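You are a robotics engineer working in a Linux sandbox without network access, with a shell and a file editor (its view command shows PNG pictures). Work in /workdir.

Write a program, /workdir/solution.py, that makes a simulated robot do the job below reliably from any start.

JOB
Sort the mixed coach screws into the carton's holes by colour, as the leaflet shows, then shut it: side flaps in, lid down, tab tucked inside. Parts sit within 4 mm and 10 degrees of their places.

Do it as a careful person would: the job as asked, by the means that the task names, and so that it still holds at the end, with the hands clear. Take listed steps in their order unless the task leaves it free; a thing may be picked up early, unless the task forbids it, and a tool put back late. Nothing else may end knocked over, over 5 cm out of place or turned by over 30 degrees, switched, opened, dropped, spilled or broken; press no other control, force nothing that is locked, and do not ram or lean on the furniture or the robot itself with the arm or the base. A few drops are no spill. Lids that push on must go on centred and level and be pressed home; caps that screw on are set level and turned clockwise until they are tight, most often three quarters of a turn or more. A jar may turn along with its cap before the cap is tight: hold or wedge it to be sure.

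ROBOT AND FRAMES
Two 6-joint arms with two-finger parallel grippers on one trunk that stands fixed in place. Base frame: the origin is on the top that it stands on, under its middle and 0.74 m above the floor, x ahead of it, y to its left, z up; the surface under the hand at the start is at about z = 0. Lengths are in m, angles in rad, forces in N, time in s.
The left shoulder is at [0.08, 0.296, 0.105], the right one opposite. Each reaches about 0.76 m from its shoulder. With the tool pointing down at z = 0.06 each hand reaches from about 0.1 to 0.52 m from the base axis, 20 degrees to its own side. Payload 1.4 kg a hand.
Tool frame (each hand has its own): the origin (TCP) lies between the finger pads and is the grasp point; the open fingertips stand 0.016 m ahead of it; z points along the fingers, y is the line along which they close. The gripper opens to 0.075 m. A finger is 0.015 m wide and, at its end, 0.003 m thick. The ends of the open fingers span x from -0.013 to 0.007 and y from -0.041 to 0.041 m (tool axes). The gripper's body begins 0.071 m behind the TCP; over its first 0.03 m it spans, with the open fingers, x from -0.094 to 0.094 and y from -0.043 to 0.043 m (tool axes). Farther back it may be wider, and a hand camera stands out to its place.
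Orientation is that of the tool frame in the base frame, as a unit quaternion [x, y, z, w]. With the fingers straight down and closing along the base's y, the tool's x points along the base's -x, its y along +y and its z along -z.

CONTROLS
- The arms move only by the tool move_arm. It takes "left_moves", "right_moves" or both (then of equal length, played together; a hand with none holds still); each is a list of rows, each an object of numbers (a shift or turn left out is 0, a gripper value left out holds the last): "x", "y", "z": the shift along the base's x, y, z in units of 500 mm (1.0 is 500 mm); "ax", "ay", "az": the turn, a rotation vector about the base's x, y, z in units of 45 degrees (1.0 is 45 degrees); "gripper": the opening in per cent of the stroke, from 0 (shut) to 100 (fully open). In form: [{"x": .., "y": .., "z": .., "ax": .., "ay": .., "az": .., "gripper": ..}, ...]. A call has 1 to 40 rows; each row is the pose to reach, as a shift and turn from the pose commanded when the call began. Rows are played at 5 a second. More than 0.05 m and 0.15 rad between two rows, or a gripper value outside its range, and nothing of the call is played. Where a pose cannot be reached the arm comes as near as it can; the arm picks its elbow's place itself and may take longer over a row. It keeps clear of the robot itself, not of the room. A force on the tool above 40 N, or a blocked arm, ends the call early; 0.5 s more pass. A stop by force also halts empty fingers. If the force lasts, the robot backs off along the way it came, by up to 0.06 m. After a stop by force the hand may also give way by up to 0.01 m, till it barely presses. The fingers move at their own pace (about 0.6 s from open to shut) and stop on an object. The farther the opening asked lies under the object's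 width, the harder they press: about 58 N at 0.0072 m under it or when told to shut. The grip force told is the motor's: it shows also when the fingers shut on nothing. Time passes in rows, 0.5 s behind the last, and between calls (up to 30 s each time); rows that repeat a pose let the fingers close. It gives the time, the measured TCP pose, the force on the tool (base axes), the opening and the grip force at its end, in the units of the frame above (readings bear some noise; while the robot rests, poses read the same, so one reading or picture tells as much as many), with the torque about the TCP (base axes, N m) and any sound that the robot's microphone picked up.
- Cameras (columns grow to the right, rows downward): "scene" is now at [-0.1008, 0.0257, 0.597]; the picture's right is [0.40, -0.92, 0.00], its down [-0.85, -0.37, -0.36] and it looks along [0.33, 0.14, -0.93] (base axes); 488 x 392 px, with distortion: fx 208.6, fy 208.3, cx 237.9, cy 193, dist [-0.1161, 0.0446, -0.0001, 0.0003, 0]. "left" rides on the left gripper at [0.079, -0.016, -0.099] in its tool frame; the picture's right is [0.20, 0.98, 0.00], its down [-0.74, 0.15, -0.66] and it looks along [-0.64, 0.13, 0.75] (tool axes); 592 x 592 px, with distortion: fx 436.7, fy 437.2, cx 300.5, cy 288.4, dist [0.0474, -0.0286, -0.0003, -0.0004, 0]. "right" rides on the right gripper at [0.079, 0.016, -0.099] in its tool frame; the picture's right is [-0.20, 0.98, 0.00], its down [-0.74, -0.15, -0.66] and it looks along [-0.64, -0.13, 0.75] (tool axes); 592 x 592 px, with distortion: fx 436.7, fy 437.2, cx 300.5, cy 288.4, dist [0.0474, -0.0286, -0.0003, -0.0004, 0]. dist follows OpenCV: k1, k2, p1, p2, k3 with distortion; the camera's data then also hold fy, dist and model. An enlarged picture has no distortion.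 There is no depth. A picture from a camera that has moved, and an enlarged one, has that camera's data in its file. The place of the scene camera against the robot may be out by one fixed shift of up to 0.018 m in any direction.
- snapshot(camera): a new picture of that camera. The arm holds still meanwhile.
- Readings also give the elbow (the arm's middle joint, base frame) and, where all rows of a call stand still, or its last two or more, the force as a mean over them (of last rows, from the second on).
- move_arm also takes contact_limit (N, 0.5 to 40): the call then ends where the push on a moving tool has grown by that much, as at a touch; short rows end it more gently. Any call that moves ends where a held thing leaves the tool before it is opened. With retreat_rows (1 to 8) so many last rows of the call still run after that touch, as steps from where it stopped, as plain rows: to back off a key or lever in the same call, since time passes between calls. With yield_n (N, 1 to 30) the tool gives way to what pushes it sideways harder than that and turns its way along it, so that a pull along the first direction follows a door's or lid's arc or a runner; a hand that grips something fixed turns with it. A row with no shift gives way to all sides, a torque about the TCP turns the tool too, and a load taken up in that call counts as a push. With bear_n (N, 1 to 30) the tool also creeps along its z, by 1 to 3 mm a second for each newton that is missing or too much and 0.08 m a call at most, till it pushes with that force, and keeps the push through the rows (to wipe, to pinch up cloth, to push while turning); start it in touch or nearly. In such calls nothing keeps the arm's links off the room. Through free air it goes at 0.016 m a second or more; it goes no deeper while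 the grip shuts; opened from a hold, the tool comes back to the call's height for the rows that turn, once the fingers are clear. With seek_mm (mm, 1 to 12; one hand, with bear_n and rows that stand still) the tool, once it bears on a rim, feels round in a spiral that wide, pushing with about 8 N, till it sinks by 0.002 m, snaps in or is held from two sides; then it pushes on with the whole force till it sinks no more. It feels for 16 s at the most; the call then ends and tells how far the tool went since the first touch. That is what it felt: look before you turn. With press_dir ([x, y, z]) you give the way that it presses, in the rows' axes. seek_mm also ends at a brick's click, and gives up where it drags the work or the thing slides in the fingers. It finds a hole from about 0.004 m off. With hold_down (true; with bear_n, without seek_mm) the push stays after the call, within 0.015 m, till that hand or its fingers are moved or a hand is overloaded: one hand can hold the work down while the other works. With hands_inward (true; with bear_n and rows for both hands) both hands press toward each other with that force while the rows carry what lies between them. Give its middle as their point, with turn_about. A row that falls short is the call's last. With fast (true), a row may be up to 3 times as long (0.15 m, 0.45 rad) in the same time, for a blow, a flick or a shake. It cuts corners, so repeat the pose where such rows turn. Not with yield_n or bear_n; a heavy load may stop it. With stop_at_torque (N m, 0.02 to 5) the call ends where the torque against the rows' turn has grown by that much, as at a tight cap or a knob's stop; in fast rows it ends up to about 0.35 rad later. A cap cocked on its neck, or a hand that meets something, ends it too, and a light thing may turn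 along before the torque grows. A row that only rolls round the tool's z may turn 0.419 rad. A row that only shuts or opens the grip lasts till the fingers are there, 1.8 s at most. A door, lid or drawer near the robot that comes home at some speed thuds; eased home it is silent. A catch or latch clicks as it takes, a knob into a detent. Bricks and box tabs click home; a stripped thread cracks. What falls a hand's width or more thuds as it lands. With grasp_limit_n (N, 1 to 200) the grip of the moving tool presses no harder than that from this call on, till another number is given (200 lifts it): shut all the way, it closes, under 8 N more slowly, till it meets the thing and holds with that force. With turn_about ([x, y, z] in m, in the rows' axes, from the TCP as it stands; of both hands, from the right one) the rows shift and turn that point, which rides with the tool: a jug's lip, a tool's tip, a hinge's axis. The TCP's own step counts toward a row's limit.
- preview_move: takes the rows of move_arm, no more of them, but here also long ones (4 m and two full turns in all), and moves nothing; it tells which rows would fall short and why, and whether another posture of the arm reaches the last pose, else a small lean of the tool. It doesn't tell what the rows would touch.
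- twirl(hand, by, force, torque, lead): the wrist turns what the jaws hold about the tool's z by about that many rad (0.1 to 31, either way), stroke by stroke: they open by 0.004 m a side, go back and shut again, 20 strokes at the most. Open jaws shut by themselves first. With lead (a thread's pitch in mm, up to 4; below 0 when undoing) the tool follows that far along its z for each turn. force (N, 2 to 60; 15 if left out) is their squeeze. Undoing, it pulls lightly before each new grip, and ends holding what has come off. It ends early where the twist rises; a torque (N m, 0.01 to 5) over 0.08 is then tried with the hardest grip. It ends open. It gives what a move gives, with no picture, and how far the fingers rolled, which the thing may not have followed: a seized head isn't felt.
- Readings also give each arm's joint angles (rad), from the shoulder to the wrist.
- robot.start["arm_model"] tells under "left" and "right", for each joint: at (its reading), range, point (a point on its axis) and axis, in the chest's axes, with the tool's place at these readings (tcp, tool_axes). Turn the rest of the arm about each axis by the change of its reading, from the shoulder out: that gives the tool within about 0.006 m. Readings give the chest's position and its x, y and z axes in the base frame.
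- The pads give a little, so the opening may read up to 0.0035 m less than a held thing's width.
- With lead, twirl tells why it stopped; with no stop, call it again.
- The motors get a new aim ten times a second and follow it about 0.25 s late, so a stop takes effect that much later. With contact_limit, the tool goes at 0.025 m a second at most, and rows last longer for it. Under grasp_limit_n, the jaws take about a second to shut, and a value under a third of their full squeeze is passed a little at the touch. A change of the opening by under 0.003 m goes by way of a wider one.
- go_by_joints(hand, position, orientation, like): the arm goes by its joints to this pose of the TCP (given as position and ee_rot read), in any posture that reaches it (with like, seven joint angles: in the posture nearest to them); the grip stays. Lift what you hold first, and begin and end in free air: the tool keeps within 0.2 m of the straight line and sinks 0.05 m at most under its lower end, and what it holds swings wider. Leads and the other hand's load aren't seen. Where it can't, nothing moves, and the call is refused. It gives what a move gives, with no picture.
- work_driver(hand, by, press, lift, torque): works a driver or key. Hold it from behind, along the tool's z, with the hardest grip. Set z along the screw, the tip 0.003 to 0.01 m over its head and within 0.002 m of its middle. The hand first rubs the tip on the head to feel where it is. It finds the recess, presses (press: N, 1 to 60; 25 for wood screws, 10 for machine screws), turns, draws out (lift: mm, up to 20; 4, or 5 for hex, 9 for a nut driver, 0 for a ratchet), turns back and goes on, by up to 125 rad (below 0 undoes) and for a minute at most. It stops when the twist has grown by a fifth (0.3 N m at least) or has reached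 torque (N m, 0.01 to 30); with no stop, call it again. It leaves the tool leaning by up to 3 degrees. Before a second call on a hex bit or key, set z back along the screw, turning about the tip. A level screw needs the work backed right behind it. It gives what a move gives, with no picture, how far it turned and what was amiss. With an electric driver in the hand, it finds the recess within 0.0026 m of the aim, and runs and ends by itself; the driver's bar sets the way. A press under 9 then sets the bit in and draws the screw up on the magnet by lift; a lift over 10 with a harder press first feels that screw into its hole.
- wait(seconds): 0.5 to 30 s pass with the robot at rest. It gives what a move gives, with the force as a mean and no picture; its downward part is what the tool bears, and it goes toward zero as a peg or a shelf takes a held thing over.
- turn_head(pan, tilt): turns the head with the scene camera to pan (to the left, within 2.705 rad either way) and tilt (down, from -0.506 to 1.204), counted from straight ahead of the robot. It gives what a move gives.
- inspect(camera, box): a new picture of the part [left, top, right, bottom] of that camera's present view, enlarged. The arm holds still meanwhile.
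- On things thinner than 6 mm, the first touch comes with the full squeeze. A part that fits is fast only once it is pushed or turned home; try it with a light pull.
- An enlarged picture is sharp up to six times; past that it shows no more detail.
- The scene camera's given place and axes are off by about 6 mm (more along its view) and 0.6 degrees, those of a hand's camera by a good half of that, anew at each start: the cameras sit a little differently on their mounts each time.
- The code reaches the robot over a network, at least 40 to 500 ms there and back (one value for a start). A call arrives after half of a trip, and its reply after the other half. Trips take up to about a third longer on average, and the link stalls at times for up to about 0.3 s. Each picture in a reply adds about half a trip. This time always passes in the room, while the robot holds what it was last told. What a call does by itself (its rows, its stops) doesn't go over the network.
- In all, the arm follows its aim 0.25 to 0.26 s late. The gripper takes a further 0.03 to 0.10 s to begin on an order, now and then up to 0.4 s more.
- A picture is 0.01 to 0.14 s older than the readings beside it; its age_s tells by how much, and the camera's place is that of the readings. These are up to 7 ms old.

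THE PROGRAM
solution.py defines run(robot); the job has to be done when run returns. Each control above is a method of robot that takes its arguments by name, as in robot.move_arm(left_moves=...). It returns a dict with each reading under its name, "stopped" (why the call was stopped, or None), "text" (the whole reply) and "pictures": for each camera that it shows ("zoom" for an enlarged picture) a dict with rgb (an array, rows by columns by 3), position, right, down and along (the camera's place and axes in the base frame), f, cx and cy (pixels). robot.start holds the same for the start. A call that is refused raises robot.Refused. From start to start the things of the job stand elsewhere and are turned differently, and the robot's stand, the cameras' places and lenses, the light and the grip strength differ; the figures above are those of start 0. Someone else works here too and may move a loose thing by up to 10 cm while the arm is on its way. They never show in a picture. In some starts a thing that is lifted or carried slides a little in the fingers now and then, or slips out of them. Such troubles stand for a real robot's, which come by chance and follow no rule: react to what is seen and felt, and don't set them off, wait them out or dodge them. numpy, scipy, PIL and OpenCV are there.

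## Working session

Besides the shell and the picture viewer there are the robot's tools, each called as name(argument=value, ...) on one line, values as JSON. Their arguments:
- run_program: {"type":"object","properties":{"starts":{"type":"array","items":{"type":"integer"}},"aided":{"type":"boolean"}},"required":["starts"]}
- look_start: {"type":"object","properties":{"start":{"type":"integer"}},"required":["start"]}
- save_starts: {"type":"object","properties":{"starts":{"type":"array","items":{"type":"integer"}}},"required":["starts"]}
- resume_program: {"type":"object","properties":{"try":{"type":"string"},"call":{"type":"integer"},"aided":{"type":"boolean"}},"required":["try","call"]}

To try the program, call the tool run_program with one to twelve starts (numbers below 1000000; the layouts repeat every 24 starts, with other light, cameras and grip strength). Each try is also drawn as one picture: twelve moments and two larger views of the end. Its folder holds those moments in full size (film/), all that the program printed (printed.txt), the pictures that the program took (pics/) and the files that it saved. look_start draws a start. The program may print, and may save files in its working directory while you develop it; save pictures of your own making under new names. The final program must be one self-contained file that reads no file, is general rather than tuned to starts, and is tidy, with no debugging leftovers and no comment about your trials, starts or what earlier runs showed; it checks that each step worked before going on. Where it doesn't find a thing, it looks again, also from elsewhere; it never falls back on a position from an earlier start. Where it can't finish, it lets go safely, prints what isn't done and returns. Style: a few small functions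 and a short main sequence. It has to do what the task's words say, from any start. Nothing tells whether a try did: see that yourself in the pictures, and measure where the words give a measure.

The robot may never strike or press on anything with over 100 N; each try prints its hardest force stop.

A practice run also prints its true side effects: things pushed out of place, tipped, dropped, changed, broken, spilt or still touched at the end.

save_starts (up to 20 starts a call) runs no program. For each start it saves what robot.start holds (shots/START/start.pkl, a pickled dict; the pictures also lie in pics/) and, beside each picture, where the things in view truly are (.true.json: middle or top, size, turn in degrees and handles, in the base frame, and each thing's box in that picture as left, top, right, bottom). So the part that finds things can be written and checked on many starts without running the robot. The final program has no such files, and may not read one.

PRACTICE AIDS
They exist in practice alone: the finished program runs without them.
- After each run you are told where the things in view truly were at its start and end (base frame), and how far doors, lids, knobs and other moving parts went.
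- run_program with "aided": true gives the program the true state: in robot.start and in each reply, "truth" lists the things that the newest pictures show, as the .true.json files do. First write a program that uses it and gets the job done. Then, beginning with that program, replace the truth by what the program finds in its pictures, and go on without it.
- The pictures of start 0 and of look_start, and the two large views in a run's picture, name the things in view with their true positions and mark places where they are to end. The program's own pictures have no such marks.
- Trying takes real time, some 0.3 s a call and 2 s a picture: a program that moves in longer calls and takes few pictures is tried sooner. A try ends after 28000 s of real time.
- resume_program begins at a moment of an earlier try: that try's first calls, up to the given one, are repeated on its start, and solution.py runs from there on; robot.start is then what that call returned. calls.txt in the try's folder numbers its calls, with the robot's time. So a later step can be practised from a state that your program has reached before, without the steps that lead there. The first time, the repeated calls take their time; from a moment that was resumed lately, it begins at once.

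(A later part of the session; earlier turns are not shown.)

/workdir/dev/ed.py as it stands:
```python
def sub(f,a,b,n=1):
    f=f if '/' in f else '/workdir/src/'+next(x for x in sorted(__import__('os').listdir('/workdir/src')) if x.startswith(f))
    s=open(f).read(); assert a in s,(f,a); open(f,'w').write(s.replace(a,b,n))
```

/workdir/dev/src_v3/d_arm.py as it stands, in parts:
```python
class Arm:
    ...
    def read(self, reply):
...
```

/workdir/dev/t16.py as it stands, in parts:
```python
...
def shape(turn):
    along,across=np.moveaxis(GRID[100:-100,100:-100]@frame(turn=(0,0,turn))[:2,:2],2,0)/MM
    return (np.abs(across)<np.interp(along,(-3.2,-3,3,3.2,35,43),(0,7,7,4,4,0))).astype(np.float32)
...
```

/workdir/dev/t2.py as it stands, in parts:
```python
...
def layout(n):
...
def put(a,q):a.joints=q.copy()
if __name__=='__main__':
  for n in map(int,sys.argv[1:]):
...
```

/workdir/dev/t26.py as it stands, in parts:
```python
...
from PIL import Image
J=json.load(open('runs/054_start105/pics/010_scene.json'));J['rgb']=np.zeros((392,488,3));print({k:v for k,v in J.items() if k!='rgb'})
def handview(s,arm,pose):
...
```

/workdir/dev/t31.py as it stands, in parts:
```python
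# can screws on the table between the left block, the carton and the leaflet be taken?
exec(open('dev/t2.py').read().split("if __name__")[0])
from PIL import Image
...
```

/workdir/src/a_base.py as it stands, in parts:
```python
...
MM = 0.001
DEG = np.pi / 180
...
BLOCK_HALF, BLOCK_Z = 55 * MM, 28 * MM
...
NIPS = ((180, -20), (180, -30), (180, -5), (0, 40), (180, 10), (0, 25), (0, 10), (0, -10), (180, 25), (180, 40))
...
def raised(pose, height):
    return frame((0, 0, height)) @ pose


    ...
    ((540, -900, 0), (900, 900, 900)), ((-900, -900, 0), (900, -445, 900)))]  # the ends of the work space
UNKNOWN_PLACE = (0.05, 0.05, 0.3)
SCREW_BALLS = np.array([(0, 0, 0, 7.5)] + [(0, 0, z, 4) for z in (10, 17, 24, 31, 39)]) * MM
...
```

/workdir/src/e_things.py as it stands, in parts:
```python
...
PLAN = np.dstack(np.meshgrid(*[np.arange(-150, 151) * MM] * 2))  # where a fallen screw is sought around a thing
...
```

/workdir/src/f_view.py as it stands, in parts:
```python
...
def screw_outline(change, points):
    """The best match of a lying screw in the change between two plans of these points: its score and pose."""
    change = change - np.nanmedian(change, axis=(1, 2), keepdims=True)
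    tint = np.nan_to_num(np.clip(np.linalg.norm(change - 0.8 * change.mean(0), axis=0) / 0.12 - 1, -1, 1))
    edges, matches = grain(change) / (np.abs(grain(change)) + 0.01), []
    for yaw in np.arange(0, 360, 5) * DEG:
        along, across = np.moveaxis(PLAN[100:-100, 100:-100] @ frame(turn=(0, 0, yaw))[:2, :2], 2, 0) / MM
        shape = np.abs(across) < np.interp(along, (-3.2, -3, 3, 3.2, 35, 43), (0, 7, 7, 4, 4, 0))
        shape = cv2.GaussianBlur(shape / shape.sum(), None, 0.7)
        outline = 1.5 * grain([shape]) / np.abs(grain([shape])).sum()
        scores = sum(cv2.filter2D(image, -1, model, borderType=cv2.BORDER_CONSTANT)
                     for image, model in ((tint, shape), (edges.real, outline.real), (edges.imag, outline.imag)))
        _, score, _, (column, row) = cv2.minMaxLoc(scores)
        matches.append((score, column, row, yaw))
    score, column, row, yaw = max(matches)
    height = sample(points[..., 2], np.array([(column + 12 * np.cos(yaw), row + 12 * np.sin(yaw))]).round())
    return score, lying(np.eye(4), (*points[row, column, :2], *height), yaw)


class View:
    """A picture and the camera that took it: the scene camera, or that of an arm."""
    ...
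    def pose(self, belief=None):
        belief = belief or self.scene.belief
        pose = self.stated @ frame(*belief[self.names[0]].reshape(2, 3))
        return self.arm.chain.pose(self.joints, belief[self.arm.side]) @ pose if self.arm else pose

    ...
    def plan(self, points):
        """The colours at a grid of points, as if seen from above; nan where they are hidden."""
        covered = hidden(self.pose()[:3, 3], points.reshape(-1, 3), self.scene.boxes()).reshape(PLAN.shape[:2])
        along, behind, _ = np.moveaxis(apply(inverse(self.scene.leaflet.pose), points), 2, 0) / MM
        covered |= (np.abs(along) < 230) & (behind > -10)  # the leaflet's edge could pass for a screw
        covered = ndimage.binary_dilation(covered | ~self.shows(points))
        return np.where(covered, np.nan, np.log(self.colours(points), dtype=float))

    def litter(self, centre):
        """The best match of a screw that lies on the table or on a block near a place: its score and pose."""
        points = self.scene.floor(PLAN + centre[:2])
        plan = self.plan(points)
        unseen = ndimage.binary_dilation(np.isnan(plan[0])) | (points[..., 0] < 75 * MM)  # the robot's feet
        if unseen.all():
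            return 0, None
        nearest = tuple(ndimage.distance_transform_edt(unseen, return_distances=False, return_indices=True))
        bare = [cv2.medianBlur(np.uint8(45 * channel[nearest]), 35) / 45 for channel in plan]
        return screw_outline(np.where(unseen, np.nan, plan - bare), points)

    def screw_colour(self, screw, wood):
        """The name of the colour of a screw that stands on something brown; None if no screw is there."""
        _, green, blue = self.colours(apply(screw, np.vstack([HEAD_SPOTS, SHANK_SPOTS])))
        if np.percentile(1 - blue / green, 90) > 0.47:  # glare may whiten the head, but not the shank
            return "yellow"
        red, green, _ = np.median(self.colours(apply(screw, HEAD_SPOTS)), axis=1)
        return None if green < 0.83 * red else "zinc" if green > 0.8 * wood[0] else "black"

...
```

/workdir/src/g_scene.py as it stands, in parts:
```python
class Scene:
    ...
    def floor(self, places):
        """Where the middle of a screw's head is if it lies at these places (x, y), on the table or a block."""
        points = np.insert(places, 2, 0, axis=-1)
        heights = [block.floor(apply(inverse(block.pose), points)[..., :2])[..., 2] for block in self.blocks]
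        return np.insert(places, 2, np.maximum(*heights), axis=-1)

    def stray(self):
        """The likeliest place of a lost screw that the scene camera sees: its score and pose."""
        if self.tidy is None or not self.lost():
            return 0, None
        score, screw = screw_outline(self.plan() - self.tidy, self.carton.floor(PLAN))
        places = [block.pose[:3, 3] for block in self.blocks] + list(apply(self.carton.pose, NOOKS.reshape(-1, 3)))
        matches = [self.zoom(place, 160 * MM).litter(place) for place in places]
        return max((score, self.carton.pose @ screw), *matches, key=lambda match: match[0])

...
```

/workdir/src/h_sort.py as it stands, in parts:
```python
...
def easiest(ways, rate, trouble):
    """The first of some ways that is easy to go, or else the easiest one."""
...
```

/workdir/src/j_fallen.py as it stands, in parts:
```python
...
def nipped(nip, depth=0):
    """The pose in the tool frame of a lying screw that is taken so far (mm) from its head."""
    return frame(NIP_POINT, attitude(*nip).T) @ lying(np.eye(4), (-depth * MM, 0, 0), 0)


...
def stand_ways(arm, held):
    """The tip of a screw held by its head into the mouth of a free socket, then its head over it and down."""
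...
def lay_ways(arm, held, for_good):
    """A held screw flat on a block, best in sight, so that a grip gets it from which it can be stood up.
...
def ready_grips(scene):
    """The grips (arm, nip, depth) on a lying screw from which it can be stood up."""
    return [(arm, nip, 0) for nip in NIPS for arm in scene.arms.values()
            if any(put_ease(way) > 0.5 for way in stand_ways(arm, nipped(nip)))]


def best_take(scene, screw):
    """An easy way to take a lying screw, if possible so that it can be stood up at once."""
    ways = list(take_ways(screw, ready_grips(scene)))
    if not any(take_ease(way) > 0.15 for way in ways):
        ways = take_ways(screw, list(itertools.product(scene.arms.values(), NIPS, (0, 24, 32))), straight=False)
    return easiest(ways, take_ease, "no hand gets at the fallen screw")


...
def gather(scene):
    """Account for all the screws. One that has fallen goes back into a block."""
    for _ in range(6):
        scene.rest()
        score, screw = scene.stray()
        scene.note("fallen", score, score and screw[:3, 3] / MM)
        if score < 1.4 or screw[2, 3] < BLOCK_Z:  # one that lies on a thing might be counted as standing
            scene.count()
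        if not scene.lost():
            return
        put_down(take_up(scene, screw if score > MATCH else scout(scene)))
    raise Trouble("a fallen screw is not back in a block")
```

View /tmp/a.png

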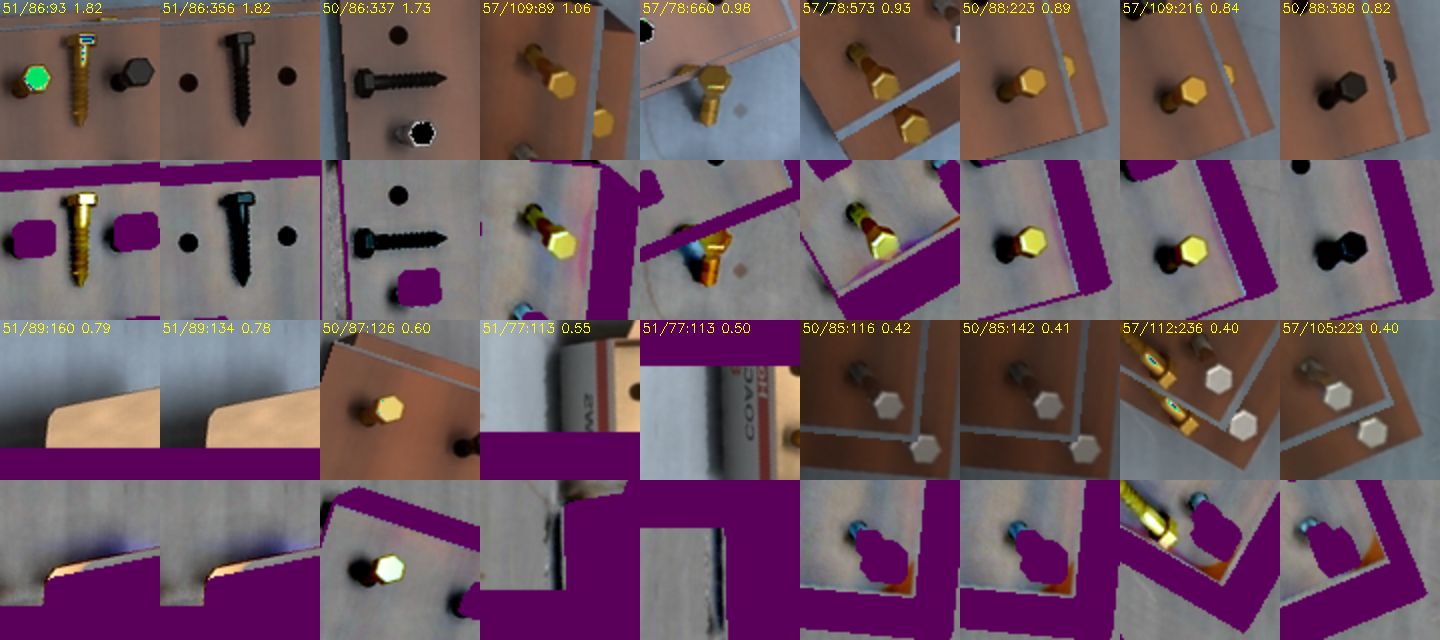

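```bash
cd /workdir; python3 - <<'E'
exec(open('/workdir/dev/ed.py').read())
s=open('src/f_view.py').read();a=s.index('        plan = self.plan(points)');b=s.index('    def screw_colour(')
open('src/f_view.py','w').write(s[:a]+'''        plan, change = self.plan(points), np.full((3, *PLAN.shape[:2]), np.nan)
        for level in (points[..., 2] < BLOCK_Z, points[..., 2] > BLOCK_Z):
            seen = ndimage.binary_erosion(level & np.isfinite(plan[0]) & (points[..., 0] > ROBOT_FRONT))
            if seen.any():
                nearest = tuple(ndimage.distance_transform_edt(~seen, return_distances=False, return_indices=True))
                bare = [cv2.medianBlur(np.uint8(45 * channel[nearest]), 35) / 45 for channel in plan]
                change = np.where(seen, plan - bare, change)
        return screw_outline(change, points)

'''+s[b:])
sub('f','''    change = change - np.nanmedian(change, axis=(1, 2), keepdims=True)
''','')
sub('g','''        score, screw = screw_outline(self.plan() - self.tidy, self.carton.floor(PLAN))
''','''        change = self.plan() - self.tidy
        score, screw = screw_outline(change - np.nanmedian(change, (1, 2), keepdims=True), self.carton.floor(PLAN))
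''')
sub('a','''UNKNOWN_PLACE =''','''ROBOT_FRONT = 75 * MM  # the robot's feet cover the table up to this x
UNKNOWN_PLACE =''')
sub('j','score < 1.4 or','score < 1.25 or')
E
cat > dev/t36.py <<'E'
# is there a laying place from which a straight grip stands the screw up?
exec(open('dev/t2.py').read().split("if __name__")[0])
J=json.load(open('runs/054_start105/pics/010_scene.json'));J['rgb']=np.zeros((392,488,3))
for n in map(int,sys.argv[1:]):
    s=layout(n);s.overview=View(s,J);b=max(s.blocks,key=lambda b:b.pose[1,3]);del b.screws[[k for k,c in b.screws.items() if c=='yellow'][n%2]];t0=time.time();o=[]
    ready=ready_grips(s)
    for side,nip in (('left',(180,-5)),('left',(0,25)),('left',(180,25))):
        arm=s.arms[side];held=nipped(nip,24)
        try:
            _,_,bl,poses=easiest(lay_ways(arm,held,False),put_ease,'P');screw=raised(poses[-1],-2*MM)@held
            a,_,_,h=best_take(s,screw);_,_,_,p=easiest(stand_ways(a,h),put_ease,'S');o.append('%s%s t%.0f'%('L' if bl is b else 'R',a.side[0],np.arccos(-(p[0]@h)[2,2])/DEG))
        except Trouble as e:o.append(str(e)[:3]+'!')
    print(n,''.join('%s%d'%(a.side[0],NIPS.index(p)) for a,p,_ in ready),o,'%.0fs'%(time.time()-t0),flush=True)
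E
(timeout 560 python3 dev/t36.py $(seq 0 2 23) > /tmp/e.txt &  timeout 560 python3 dev/t36.py $(seq 1 2 23) > /tmp/o.txt; wait); cat /tmp/e.txt /tmp/o.txt | sort -n
```

```text
0 l0l1l2l3 ['Ll t11', 'Ll t26', 'Ll t11'] 23s
1 l0r0l1r1l2r2l3 ['Ll t11', 'Ll t11', 'Ll t26'] 14s
2 l0l1l2l3 ['Ll t26', 'Rl t31', 'Ll t26'] 24s
3 l0l1l2l3 ['Ll t11', 'Ll t11', 'Rl t26'] 25s
4 l0l1l2l3 ['Ll t26', 'Ll t11', 'Ll t26'] 24s
5 l0r0l1r1l2l3 ['Ll t11', 'Ll t11', 'Rr t21'] 19s
6 l0l1l2l3 ['Ll t26', 'Ll t11', 'Ll t26'] 24s
7 l0l1l3 ['Ll t31', 'Rl t31', 'Ll t31'] 28s
8 l0l1l2l3 ['Ll t26', 'Ll t26', 'Ll t26'] 26s
9 l0l1l2l3 ['Ll t26', 'Ll t11', 'Ll t26'] 23s
10 l0l1l3 ['P!', 'Rl t31', 'P!'] 24s
11 l0r0l1r1l2r2l3 ['Ll t11', 'Ll t26', 'Ll t11'] 13s
12 l0l1l2l3 ['Ll t26', 'Ll t11', 'Ll t26'] 24s
13 l0l1l2l3 ['Ll t26', 'Ll t11', 'Ll t26'] 23s
14 l0l1l2l3 ['Ll t26', 'Rl t31', 'Rl t26'] 25s
15 l0l1l2l3 ['Ll t26', 'Ll t26', 'Ll t26'] 23s
16 l0l1l2l3 ['Ll t26', 'Ll t11', 'Ll t26'] 25s
17 l0l1l3 ['Ll t31', 'Rl t31', 'Ll t31'] 30s
18 l0l1l2l3 ['Ll t26', 'Ll t11', 'Ll t26'] 24s
19 l0r0l1r1l2r2l3 ['Ll t26', 'Rl t31', 'Ll t26'] 17s
20 l0r0l1r1l3 ['Ll t31', 'Ll t31', 'Rr t21'] 20s
21 l0r0l1r1l2r2l3 ['Ll t26', 'Ll t26', 'Ll t26'] 15s
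22 l0l1l2l3 ['Ll t26', 'Ll t31', 'Ll t26'] 20s
23 l0l1l2l3 ['Ll t26', 'Ll t11', 'Ll t26'] 24s
```

```bash
cd /workdir; ls; ls dev | tr '\n' ' '; wc -l src/*.py; cat dev/build.sh; cat dev/final.sh
```

```text
dev
pics
runs
shots
solution.py
src
start0
b1.py b2.py b3.py build.sh cal.pkl cal2.pkl cam.pkl crop.py dbg.py drop.py e1.py e2.py e3.py e4.py ed.py endsheet.py final.sh final_v1.py final_v2.py final_v3.py from.py g1.py kin.py lib0.py m0.png m1.png m1.py m2.py m3.py m4.py m5.py m6.py m7.py mont.py n2.sh nt.sh replay.py sheet2.py src_v1 src_v2a src_v3 t1.py t10.py t11.py t12.py t13.py t14.py t15.py t16.py t17.py t18.py t19.py t2.py t20.py t21.py t22.py t23.py t24.py t25.py t26.py t27.py t28.py t29.py t3.py t30.py t31.py t32.py t33.py t34.py t35.py t36.py t4.py t5.py t6.py t7.py t8.py t9.py t_park.py tab.py v.png v2.png x1.py x10.py x11.py x12.py x13.py x14.py x2.py x3.py x4.py x5.py x6.py x7.py x8.py x9.py xlib.py zs.py   204 src/a_base.py
   61 src/b_kin.py
   53 src/c_belief.py
  140 src/d_arm.py
  152 src/e_things.py
  254 src/f_view.py
  142 src/g_scene.py
  205 src/h_sort.py
  145 src/i_shut.py
  178 src/j_fallen.py
   55 src/z_main.py
 1589 total
#!/bin/bash
cd /workdir
cat src/*.py "$@" > solution.py
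python3 -c "import ast,sys;ast.parse(open('solution.py').read())"
#!/bin/bash
cd /workdir
python3 - <<'PY'
import glob,re,ast
t=''.join(open(f).read() for f in sorted(glob.glob('src/*.py')))
t=t.replace('''    def note(self, *words):
        pass

''','')
t='\n'.join(l for l in t.split('\n') if not re.match(r'\s*(self\.|arm\.|SCENE\[0\]\.)?(scene\.)?note\(',l))
t=re.sub(r'\n{4,}','\n\n\n',t)
ast.parse(t); assert 'note(' not in t
open('solution.py','w').write(t)
PY
wc -l solution.py
```

```bash
cd /workdir; cat src/j_fallen.py src/z_main.py
```

```text
# ---------------------------------------------------------------- fallen screws

def take_ways(screw, grips, straight=True):
    """Ways to get some grips on a lying screw. Fingers that come askew bring it in line only if they take its shank."""
    asides, swings = ([0], [0]) if straight else ((0, 4, -4), (0, 22, -22))
    for aside, roll, swing, (arm, nip, depth) in itertools.product(asides, (0, 15, -15), swings, grips):
        turn = Rotation.from_euler("xz", (swing, roll), degrees=True).as_matrix()
        tool = screw @ frame((0, aside * MM, depth * MM), turn) @ inverse(nipped(nip))
        poses = [tool @ frame((0, 0, -way * MM)) for way in (55, 30, 15, 4)]
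        held = nipped(nip, depth) if depth else nipped(nip) @ frame(turn=turn.T)
        yield arm, (15 if depth else 20) * MM, poses, held


def nipped(nip, depth=0):
    """The pose in the tool frame of a lying screw that is taken so far (mm) from its head."""
    return frame(NIP_POINT, attitude(*nip).T) @ lying(np.eye(4), (-depth * MM, 0, 0), 0)


def take_ease(way):
    """How well the fingers get at a lying screw and shut on nothing else."""
    arm, gap, poses, _ = way
    obstacles = arm.scene.obstacles(arm, resting=True)
    opened = ease(arm, poses[::-1], obstacles, gap, wanted=2 * MM)
    if opened <= 0:
        return opened
    ahead = (2 - abs(arm.solve(poses[0])[0])) / 0.4  # an arm that reaches backwards finds no free way there
    return min(opened, ahead, ease(arm, poses, obstacles, 8 * MM, wanted=2 * MM))


def stand_ways(arm, held):
    """The tip of a screw held by its head into the mouth of a free socket, then its head over it and down."""
    head, shank = held[:3, 3], held[:3, 2]
    leans = sorted(range(-15, 56, 10), key=lambda lean: attitude(0, lean)[2] @ shank)
    for lean, heading, block, socket in itertools.product(leans, range(-135, 136, 30), arm.scene.blocks, range(4)):
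        turn = attitude(heading, lean)
        if socket not in block.screws and turn[2] @ shank < -np.cos(33 * DEG):
            axes = [turn @ shank * (1 - share) + (0, 0, -share) for share, _ in STANDING]
            heads = [apply(block.pose, SOCKETS[socket]) - axis / np.linalg.norm(axis) * (TIP - depth * MM)
                     for axis, (_, depth) in zip(axes, STANDING)]
            yield arm, held, block, [tool_at(place, turn, head) for place in heads]


def lay_ways(arm, held, for_good):
    """A held screw flat on a block, best in sight, so that a grip gets it from which it can be stood up.

    If it is laid down for good, any place on or beside a block will do.
    """
    scene, ready, places = arm.scene, ready_grips(arm.scene), []
    outs = (46, -4, 120) if for_good else (46, -4)  # mm from the block's middle to the screw's head
    for out, block, yaw in itertools.product(outs, scene.blocks, np.arange(4) * np.pi / 2):
        screw = lying(block.pose, block.floor(-out * MM * np.array([np.cos(yaw), np.sin(yaw)])), yaw)
        places.append((scene.overview.shows(apply(screw, SCREW_BALLS[:, :3])).all(), block, screw))
    for _, block, screw in sorted(places, key=lambda place: not place[0]):
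        if for_good or any(take_ease(way) > 0.5 for way in take_ways(screw, ready)):
            yield arm, held, block, [raised(screw, height * MM) @ inverse(held) for height in (35, 12, 2)]


def put_ease(way):
    """How well a held screw is brought to a block."""
    arm, held, _, poses = way
    obstacles = arm.scene.obstacles(arm, resting=True)
    start = ease(arm, poses[:1], obstacles, RELEASE_GAP, held, MM)
    lifted = [raised(pose, 2 * MM) for pose in poses]
    return start > 0 and min(start, ease(arm, lifted, obstacles, RELEASE_GAP, None, MM))


def ready_grips(scene):
    """The grips (arm, nip, depth) on a lying screw from which it can be stood up."""
    return [(arm, nip, 0) for nip in NIPS for arm in scene.arms.values()
            if any(put_ease(way) > 0.5 for way in stand_ways(arm, nipped(nip)))]


def best_take(scene, screw):
    """An easy way to take a lying screw, if possible so that it can be stood up at once."""
    ways = list(take_ways(screw, ready_grips(scene)))
    if not any(take_ease(way) > 0.15 for way in ways):
        ways = take_ways(screw, list(itertools.product(scene.arms.values(), NIPS, (0, 24, 32))), straight=False)
    return easiest(ways, take_ease, "no hand gets at the fallen screw")


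def take_up(scene, screw):
    """Take up a screw that lies on or beside a thing. Gives the arm that holds it."""
    thing = min(scene.carton, *scene.blocks, key=lambda thing: np.linalg.norm((thing.pose - screw)[:2, 3]))
    for _ in range(2):  # the closer look may tell better how it lies
        arm, gap, poses, held = best_take(scene, screw)
        arm.scene.note("take", arm.side, heading_of(poses[-1]), held[1, 2], held[:3, 3] / MM)
        *places, lies = (inverse(thing.pose) @ pose for pose in (*poses, screw))
        far, _, near, close = approach(arm, thing, gap, places, exactly=True)
        score, screw = scene.look(arm).litter(close[:3, 3])
        arm.scene.note("closer", score, score and apply(inverse(thing.pose @ lies) @ screw, [(0, 0, 0), (0, 0, TIP)]).ravel() / MM)
        if score < MATCH or np.abs(placed(screw, SCREW_BALLS) - placed(thing.pose @ lies, SCREW_BALLS)).max() < 2 * MM:
            break
    if arm.go(near, step=5 * MM, contact_limit=15):
        raise Trouble("the fingers met something above the fallen screw")
    arm.settle(near)
    arm.go(close @ frame((0, 0, 5.5 * MM)), step=2.5 * MM)
    arm.scene.note("down", arm.force, difference(close @ frame((0, 0, 4 * MM)), arm.pose)[:3] / MM)
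    held[[0, 2], 3] = apply(inverse(arm.pose) @ thing.pose, lies[:3, 3])[[0, 2]]
    arm.grip(0)
    arm.scene.note("nipped", arm.gap, held[:3, 3] / MM)
    if not 4 * MM < arm.gap < 16 * MM:
        arm.grip(gap)
        raise Trouble("the fingers did not get the fallen screw")
    arm.held = held
    arm.go(far, step=5 * MM)
    return arm


def feel_socket(arm, poses):
    """Bring the tip of the held screw into a socket. Gives the poses that are left, shifted to where it went in."""
    for shift in FEELERS:
        _, over, inside, *rest = (frame(np.array([*shift, 0]) * MM) @ pose for pose in poses)
        arm.go(over, step=5 * MM)
        arm.settle(over)
        arm.go(inside, step=3 * MM)
        arm.scene.note("feel", shift, arm.force, (arm.pose - inside)[:3, 3] / MM)
        if arm.pose[2, 3] < inside[2, 3] + 6 * MM:
            return rest
    arm.go(poses[0])
    raise Trouble("the fallen screw does not go into a socket")


def put_down(arm, for_good=False):
    """Stand the held screw in a socket, or else lay it down."""
    ready = arm.gap > 10 * MM and abs(arm.held[1, 2]) < 0.1  # held by its head, and straight
    ways = itertools.chain(stand_ways(arm, arm.held) if ready else (), lay_ways(arm, arm.held, for_good))
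    _, _, block, poses = easiest(ways, put_ease, "no block is in reach")
    arm.scene.note("put", block.name, len(poses), heading_of(poses[0]), (poses[0] @ arm.held)[:3, 2])
    poses = approach(arm, block, None, [inverse(block.pose) @ pose for pose in poses], exactly=True)
    if len(poses) == len(STANDING):
        poses = feel_socket(arm, poses)
    else:
        arm.settle(poses[1])
        poses = poses[2:]
    arm.grip(0, force=4)  # so that the head can swivel between the fingers
    arm.scene.note("loose", arm.gap, apply(arm.pose @ arm.held, (0, 0, 0.0202)) / MM, np.arccos(-(arm.pose @ arm.held)[2, 2]) / DEG)
    arm.go(*poses, step=2.5 * MM)
    arm.scene.note("stood", arm.gap, arm.force)
    arm.held = None
    arm.grip(RELEASE_GAP)
    arm.go(above(arm, arm.pose))


def empty_hands(scene, for_good=False):
    for arm in scene.arms.values():
        if arm.held is not None:
            put_down(arm, for_good)


def scout(scene):
    """Look for a lost screw beside and behind the carton with the hands' cameras. Gives its pose."""
    for arm, nooks in zip(scene.arms.values(), NOOKS) if scene.tidy is not None else ():
        scene.rest(but=arm)
        calibrate(arm)
        for nook in nooks:
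            with contextlib.suppress(Trouble):
                arm.travel(viewpoint(arm, scene.carton, lengthwise(arm) + scene.swing / DEG, lean=0, aside=nook))
            score, screw = scene.look(arm).litter(apply(scene.carton.pose, nook))
            scene.note("fallen", arm.side, score, score and screw[:3, 3] / MM)
            if score > MATCH:
                return screw
    raise Trouble("not every screw is to be seen")


def gather(scene):
    """Account for all the screws. One that has fallen goes back into a block."""
    for _ in range(6):
        scene.rest()
        score, screw = scene.stray()
        scene.note("fallen", score, score and screw[:3, 3] / MM)
        if score < 1.25 or screw[2, 3] < BLOCK_Z:  # one that lies on a thing might be counted as standing
            scene.count()
        if not scene.lost():
            return
        put_down(take_up(scene, screw if score > MATCH else scout(scene)))
    raise Trouble("a fallen screw is not back in a block")


# ---------------------------------------------------------------- the job

def stand_up(scene):
    """Draw both hands back and up, away from the things, and find their cameras' places."""
    paths = {}
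    for side, arm in scene.arms.items():
        drawn_back = np.r_[arm.joints[0], -0.5, arm.joints[2:]]
        paths[arm] = arm.glide(arm.joints, drawn_back) + arm.glide(drawn_back, REST[side])
    scene.play(paths, 0)
    for arm in scene.arms.values():
        backdrop = scene.look(arm)
        arm.grip(STROKE)
        scene.look(arm).fingertips(backdrop)


def withdraw(scene):
    """Lift the hands off whatever they were at, and stand the arms up."""
    for arm in scene.arms.values():
        arm.shunned.append(arm.joints)
        if arm.pose[2, 3] < 0.1:
            arm.go(above(arm, arm.pose, least=0))
    scene.rest()


def give_up(scene):
    """Let go safely and tell what is not done."""
    for step in (withdraw, functools.partial(empty_hands, for_good=True), withdraw):
        with contextlib.suppress(Trouble, scene.robot.Refused):
            step(scene)
    missing = [colour for hole, colour in enumerate(HOLE_COLOURS) if hole not in scene.carton.screws]
    print(f"Not done: the carton is not shut. Screws still to sort: {', '.join(missing) or 'none'}.")


def run(robot):
    scene, lookouts = Scene(robot), itertools.cycle(LOOKOUTS)
    for attempt in range(ATTEMPTS):
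        try:
            if attempt:
                withdraw(scene)
            else:
                stand_up(scene)
            scene.survey(*next(lookouts))
            empty_hands(scene)
            gather(scene)
            lookouts = itertools.cycle(LOOKOUTS)
            sort(scene)
            shut(scene)
            print("The screws are sorted and the carton is shut.")
            return
        except (Trouble, robot.Refused) as trouble:
            print(f"Looking things over again: {trouble}.")
            scene.note("TROUBLE", trouble)
    give_up(scene)
```

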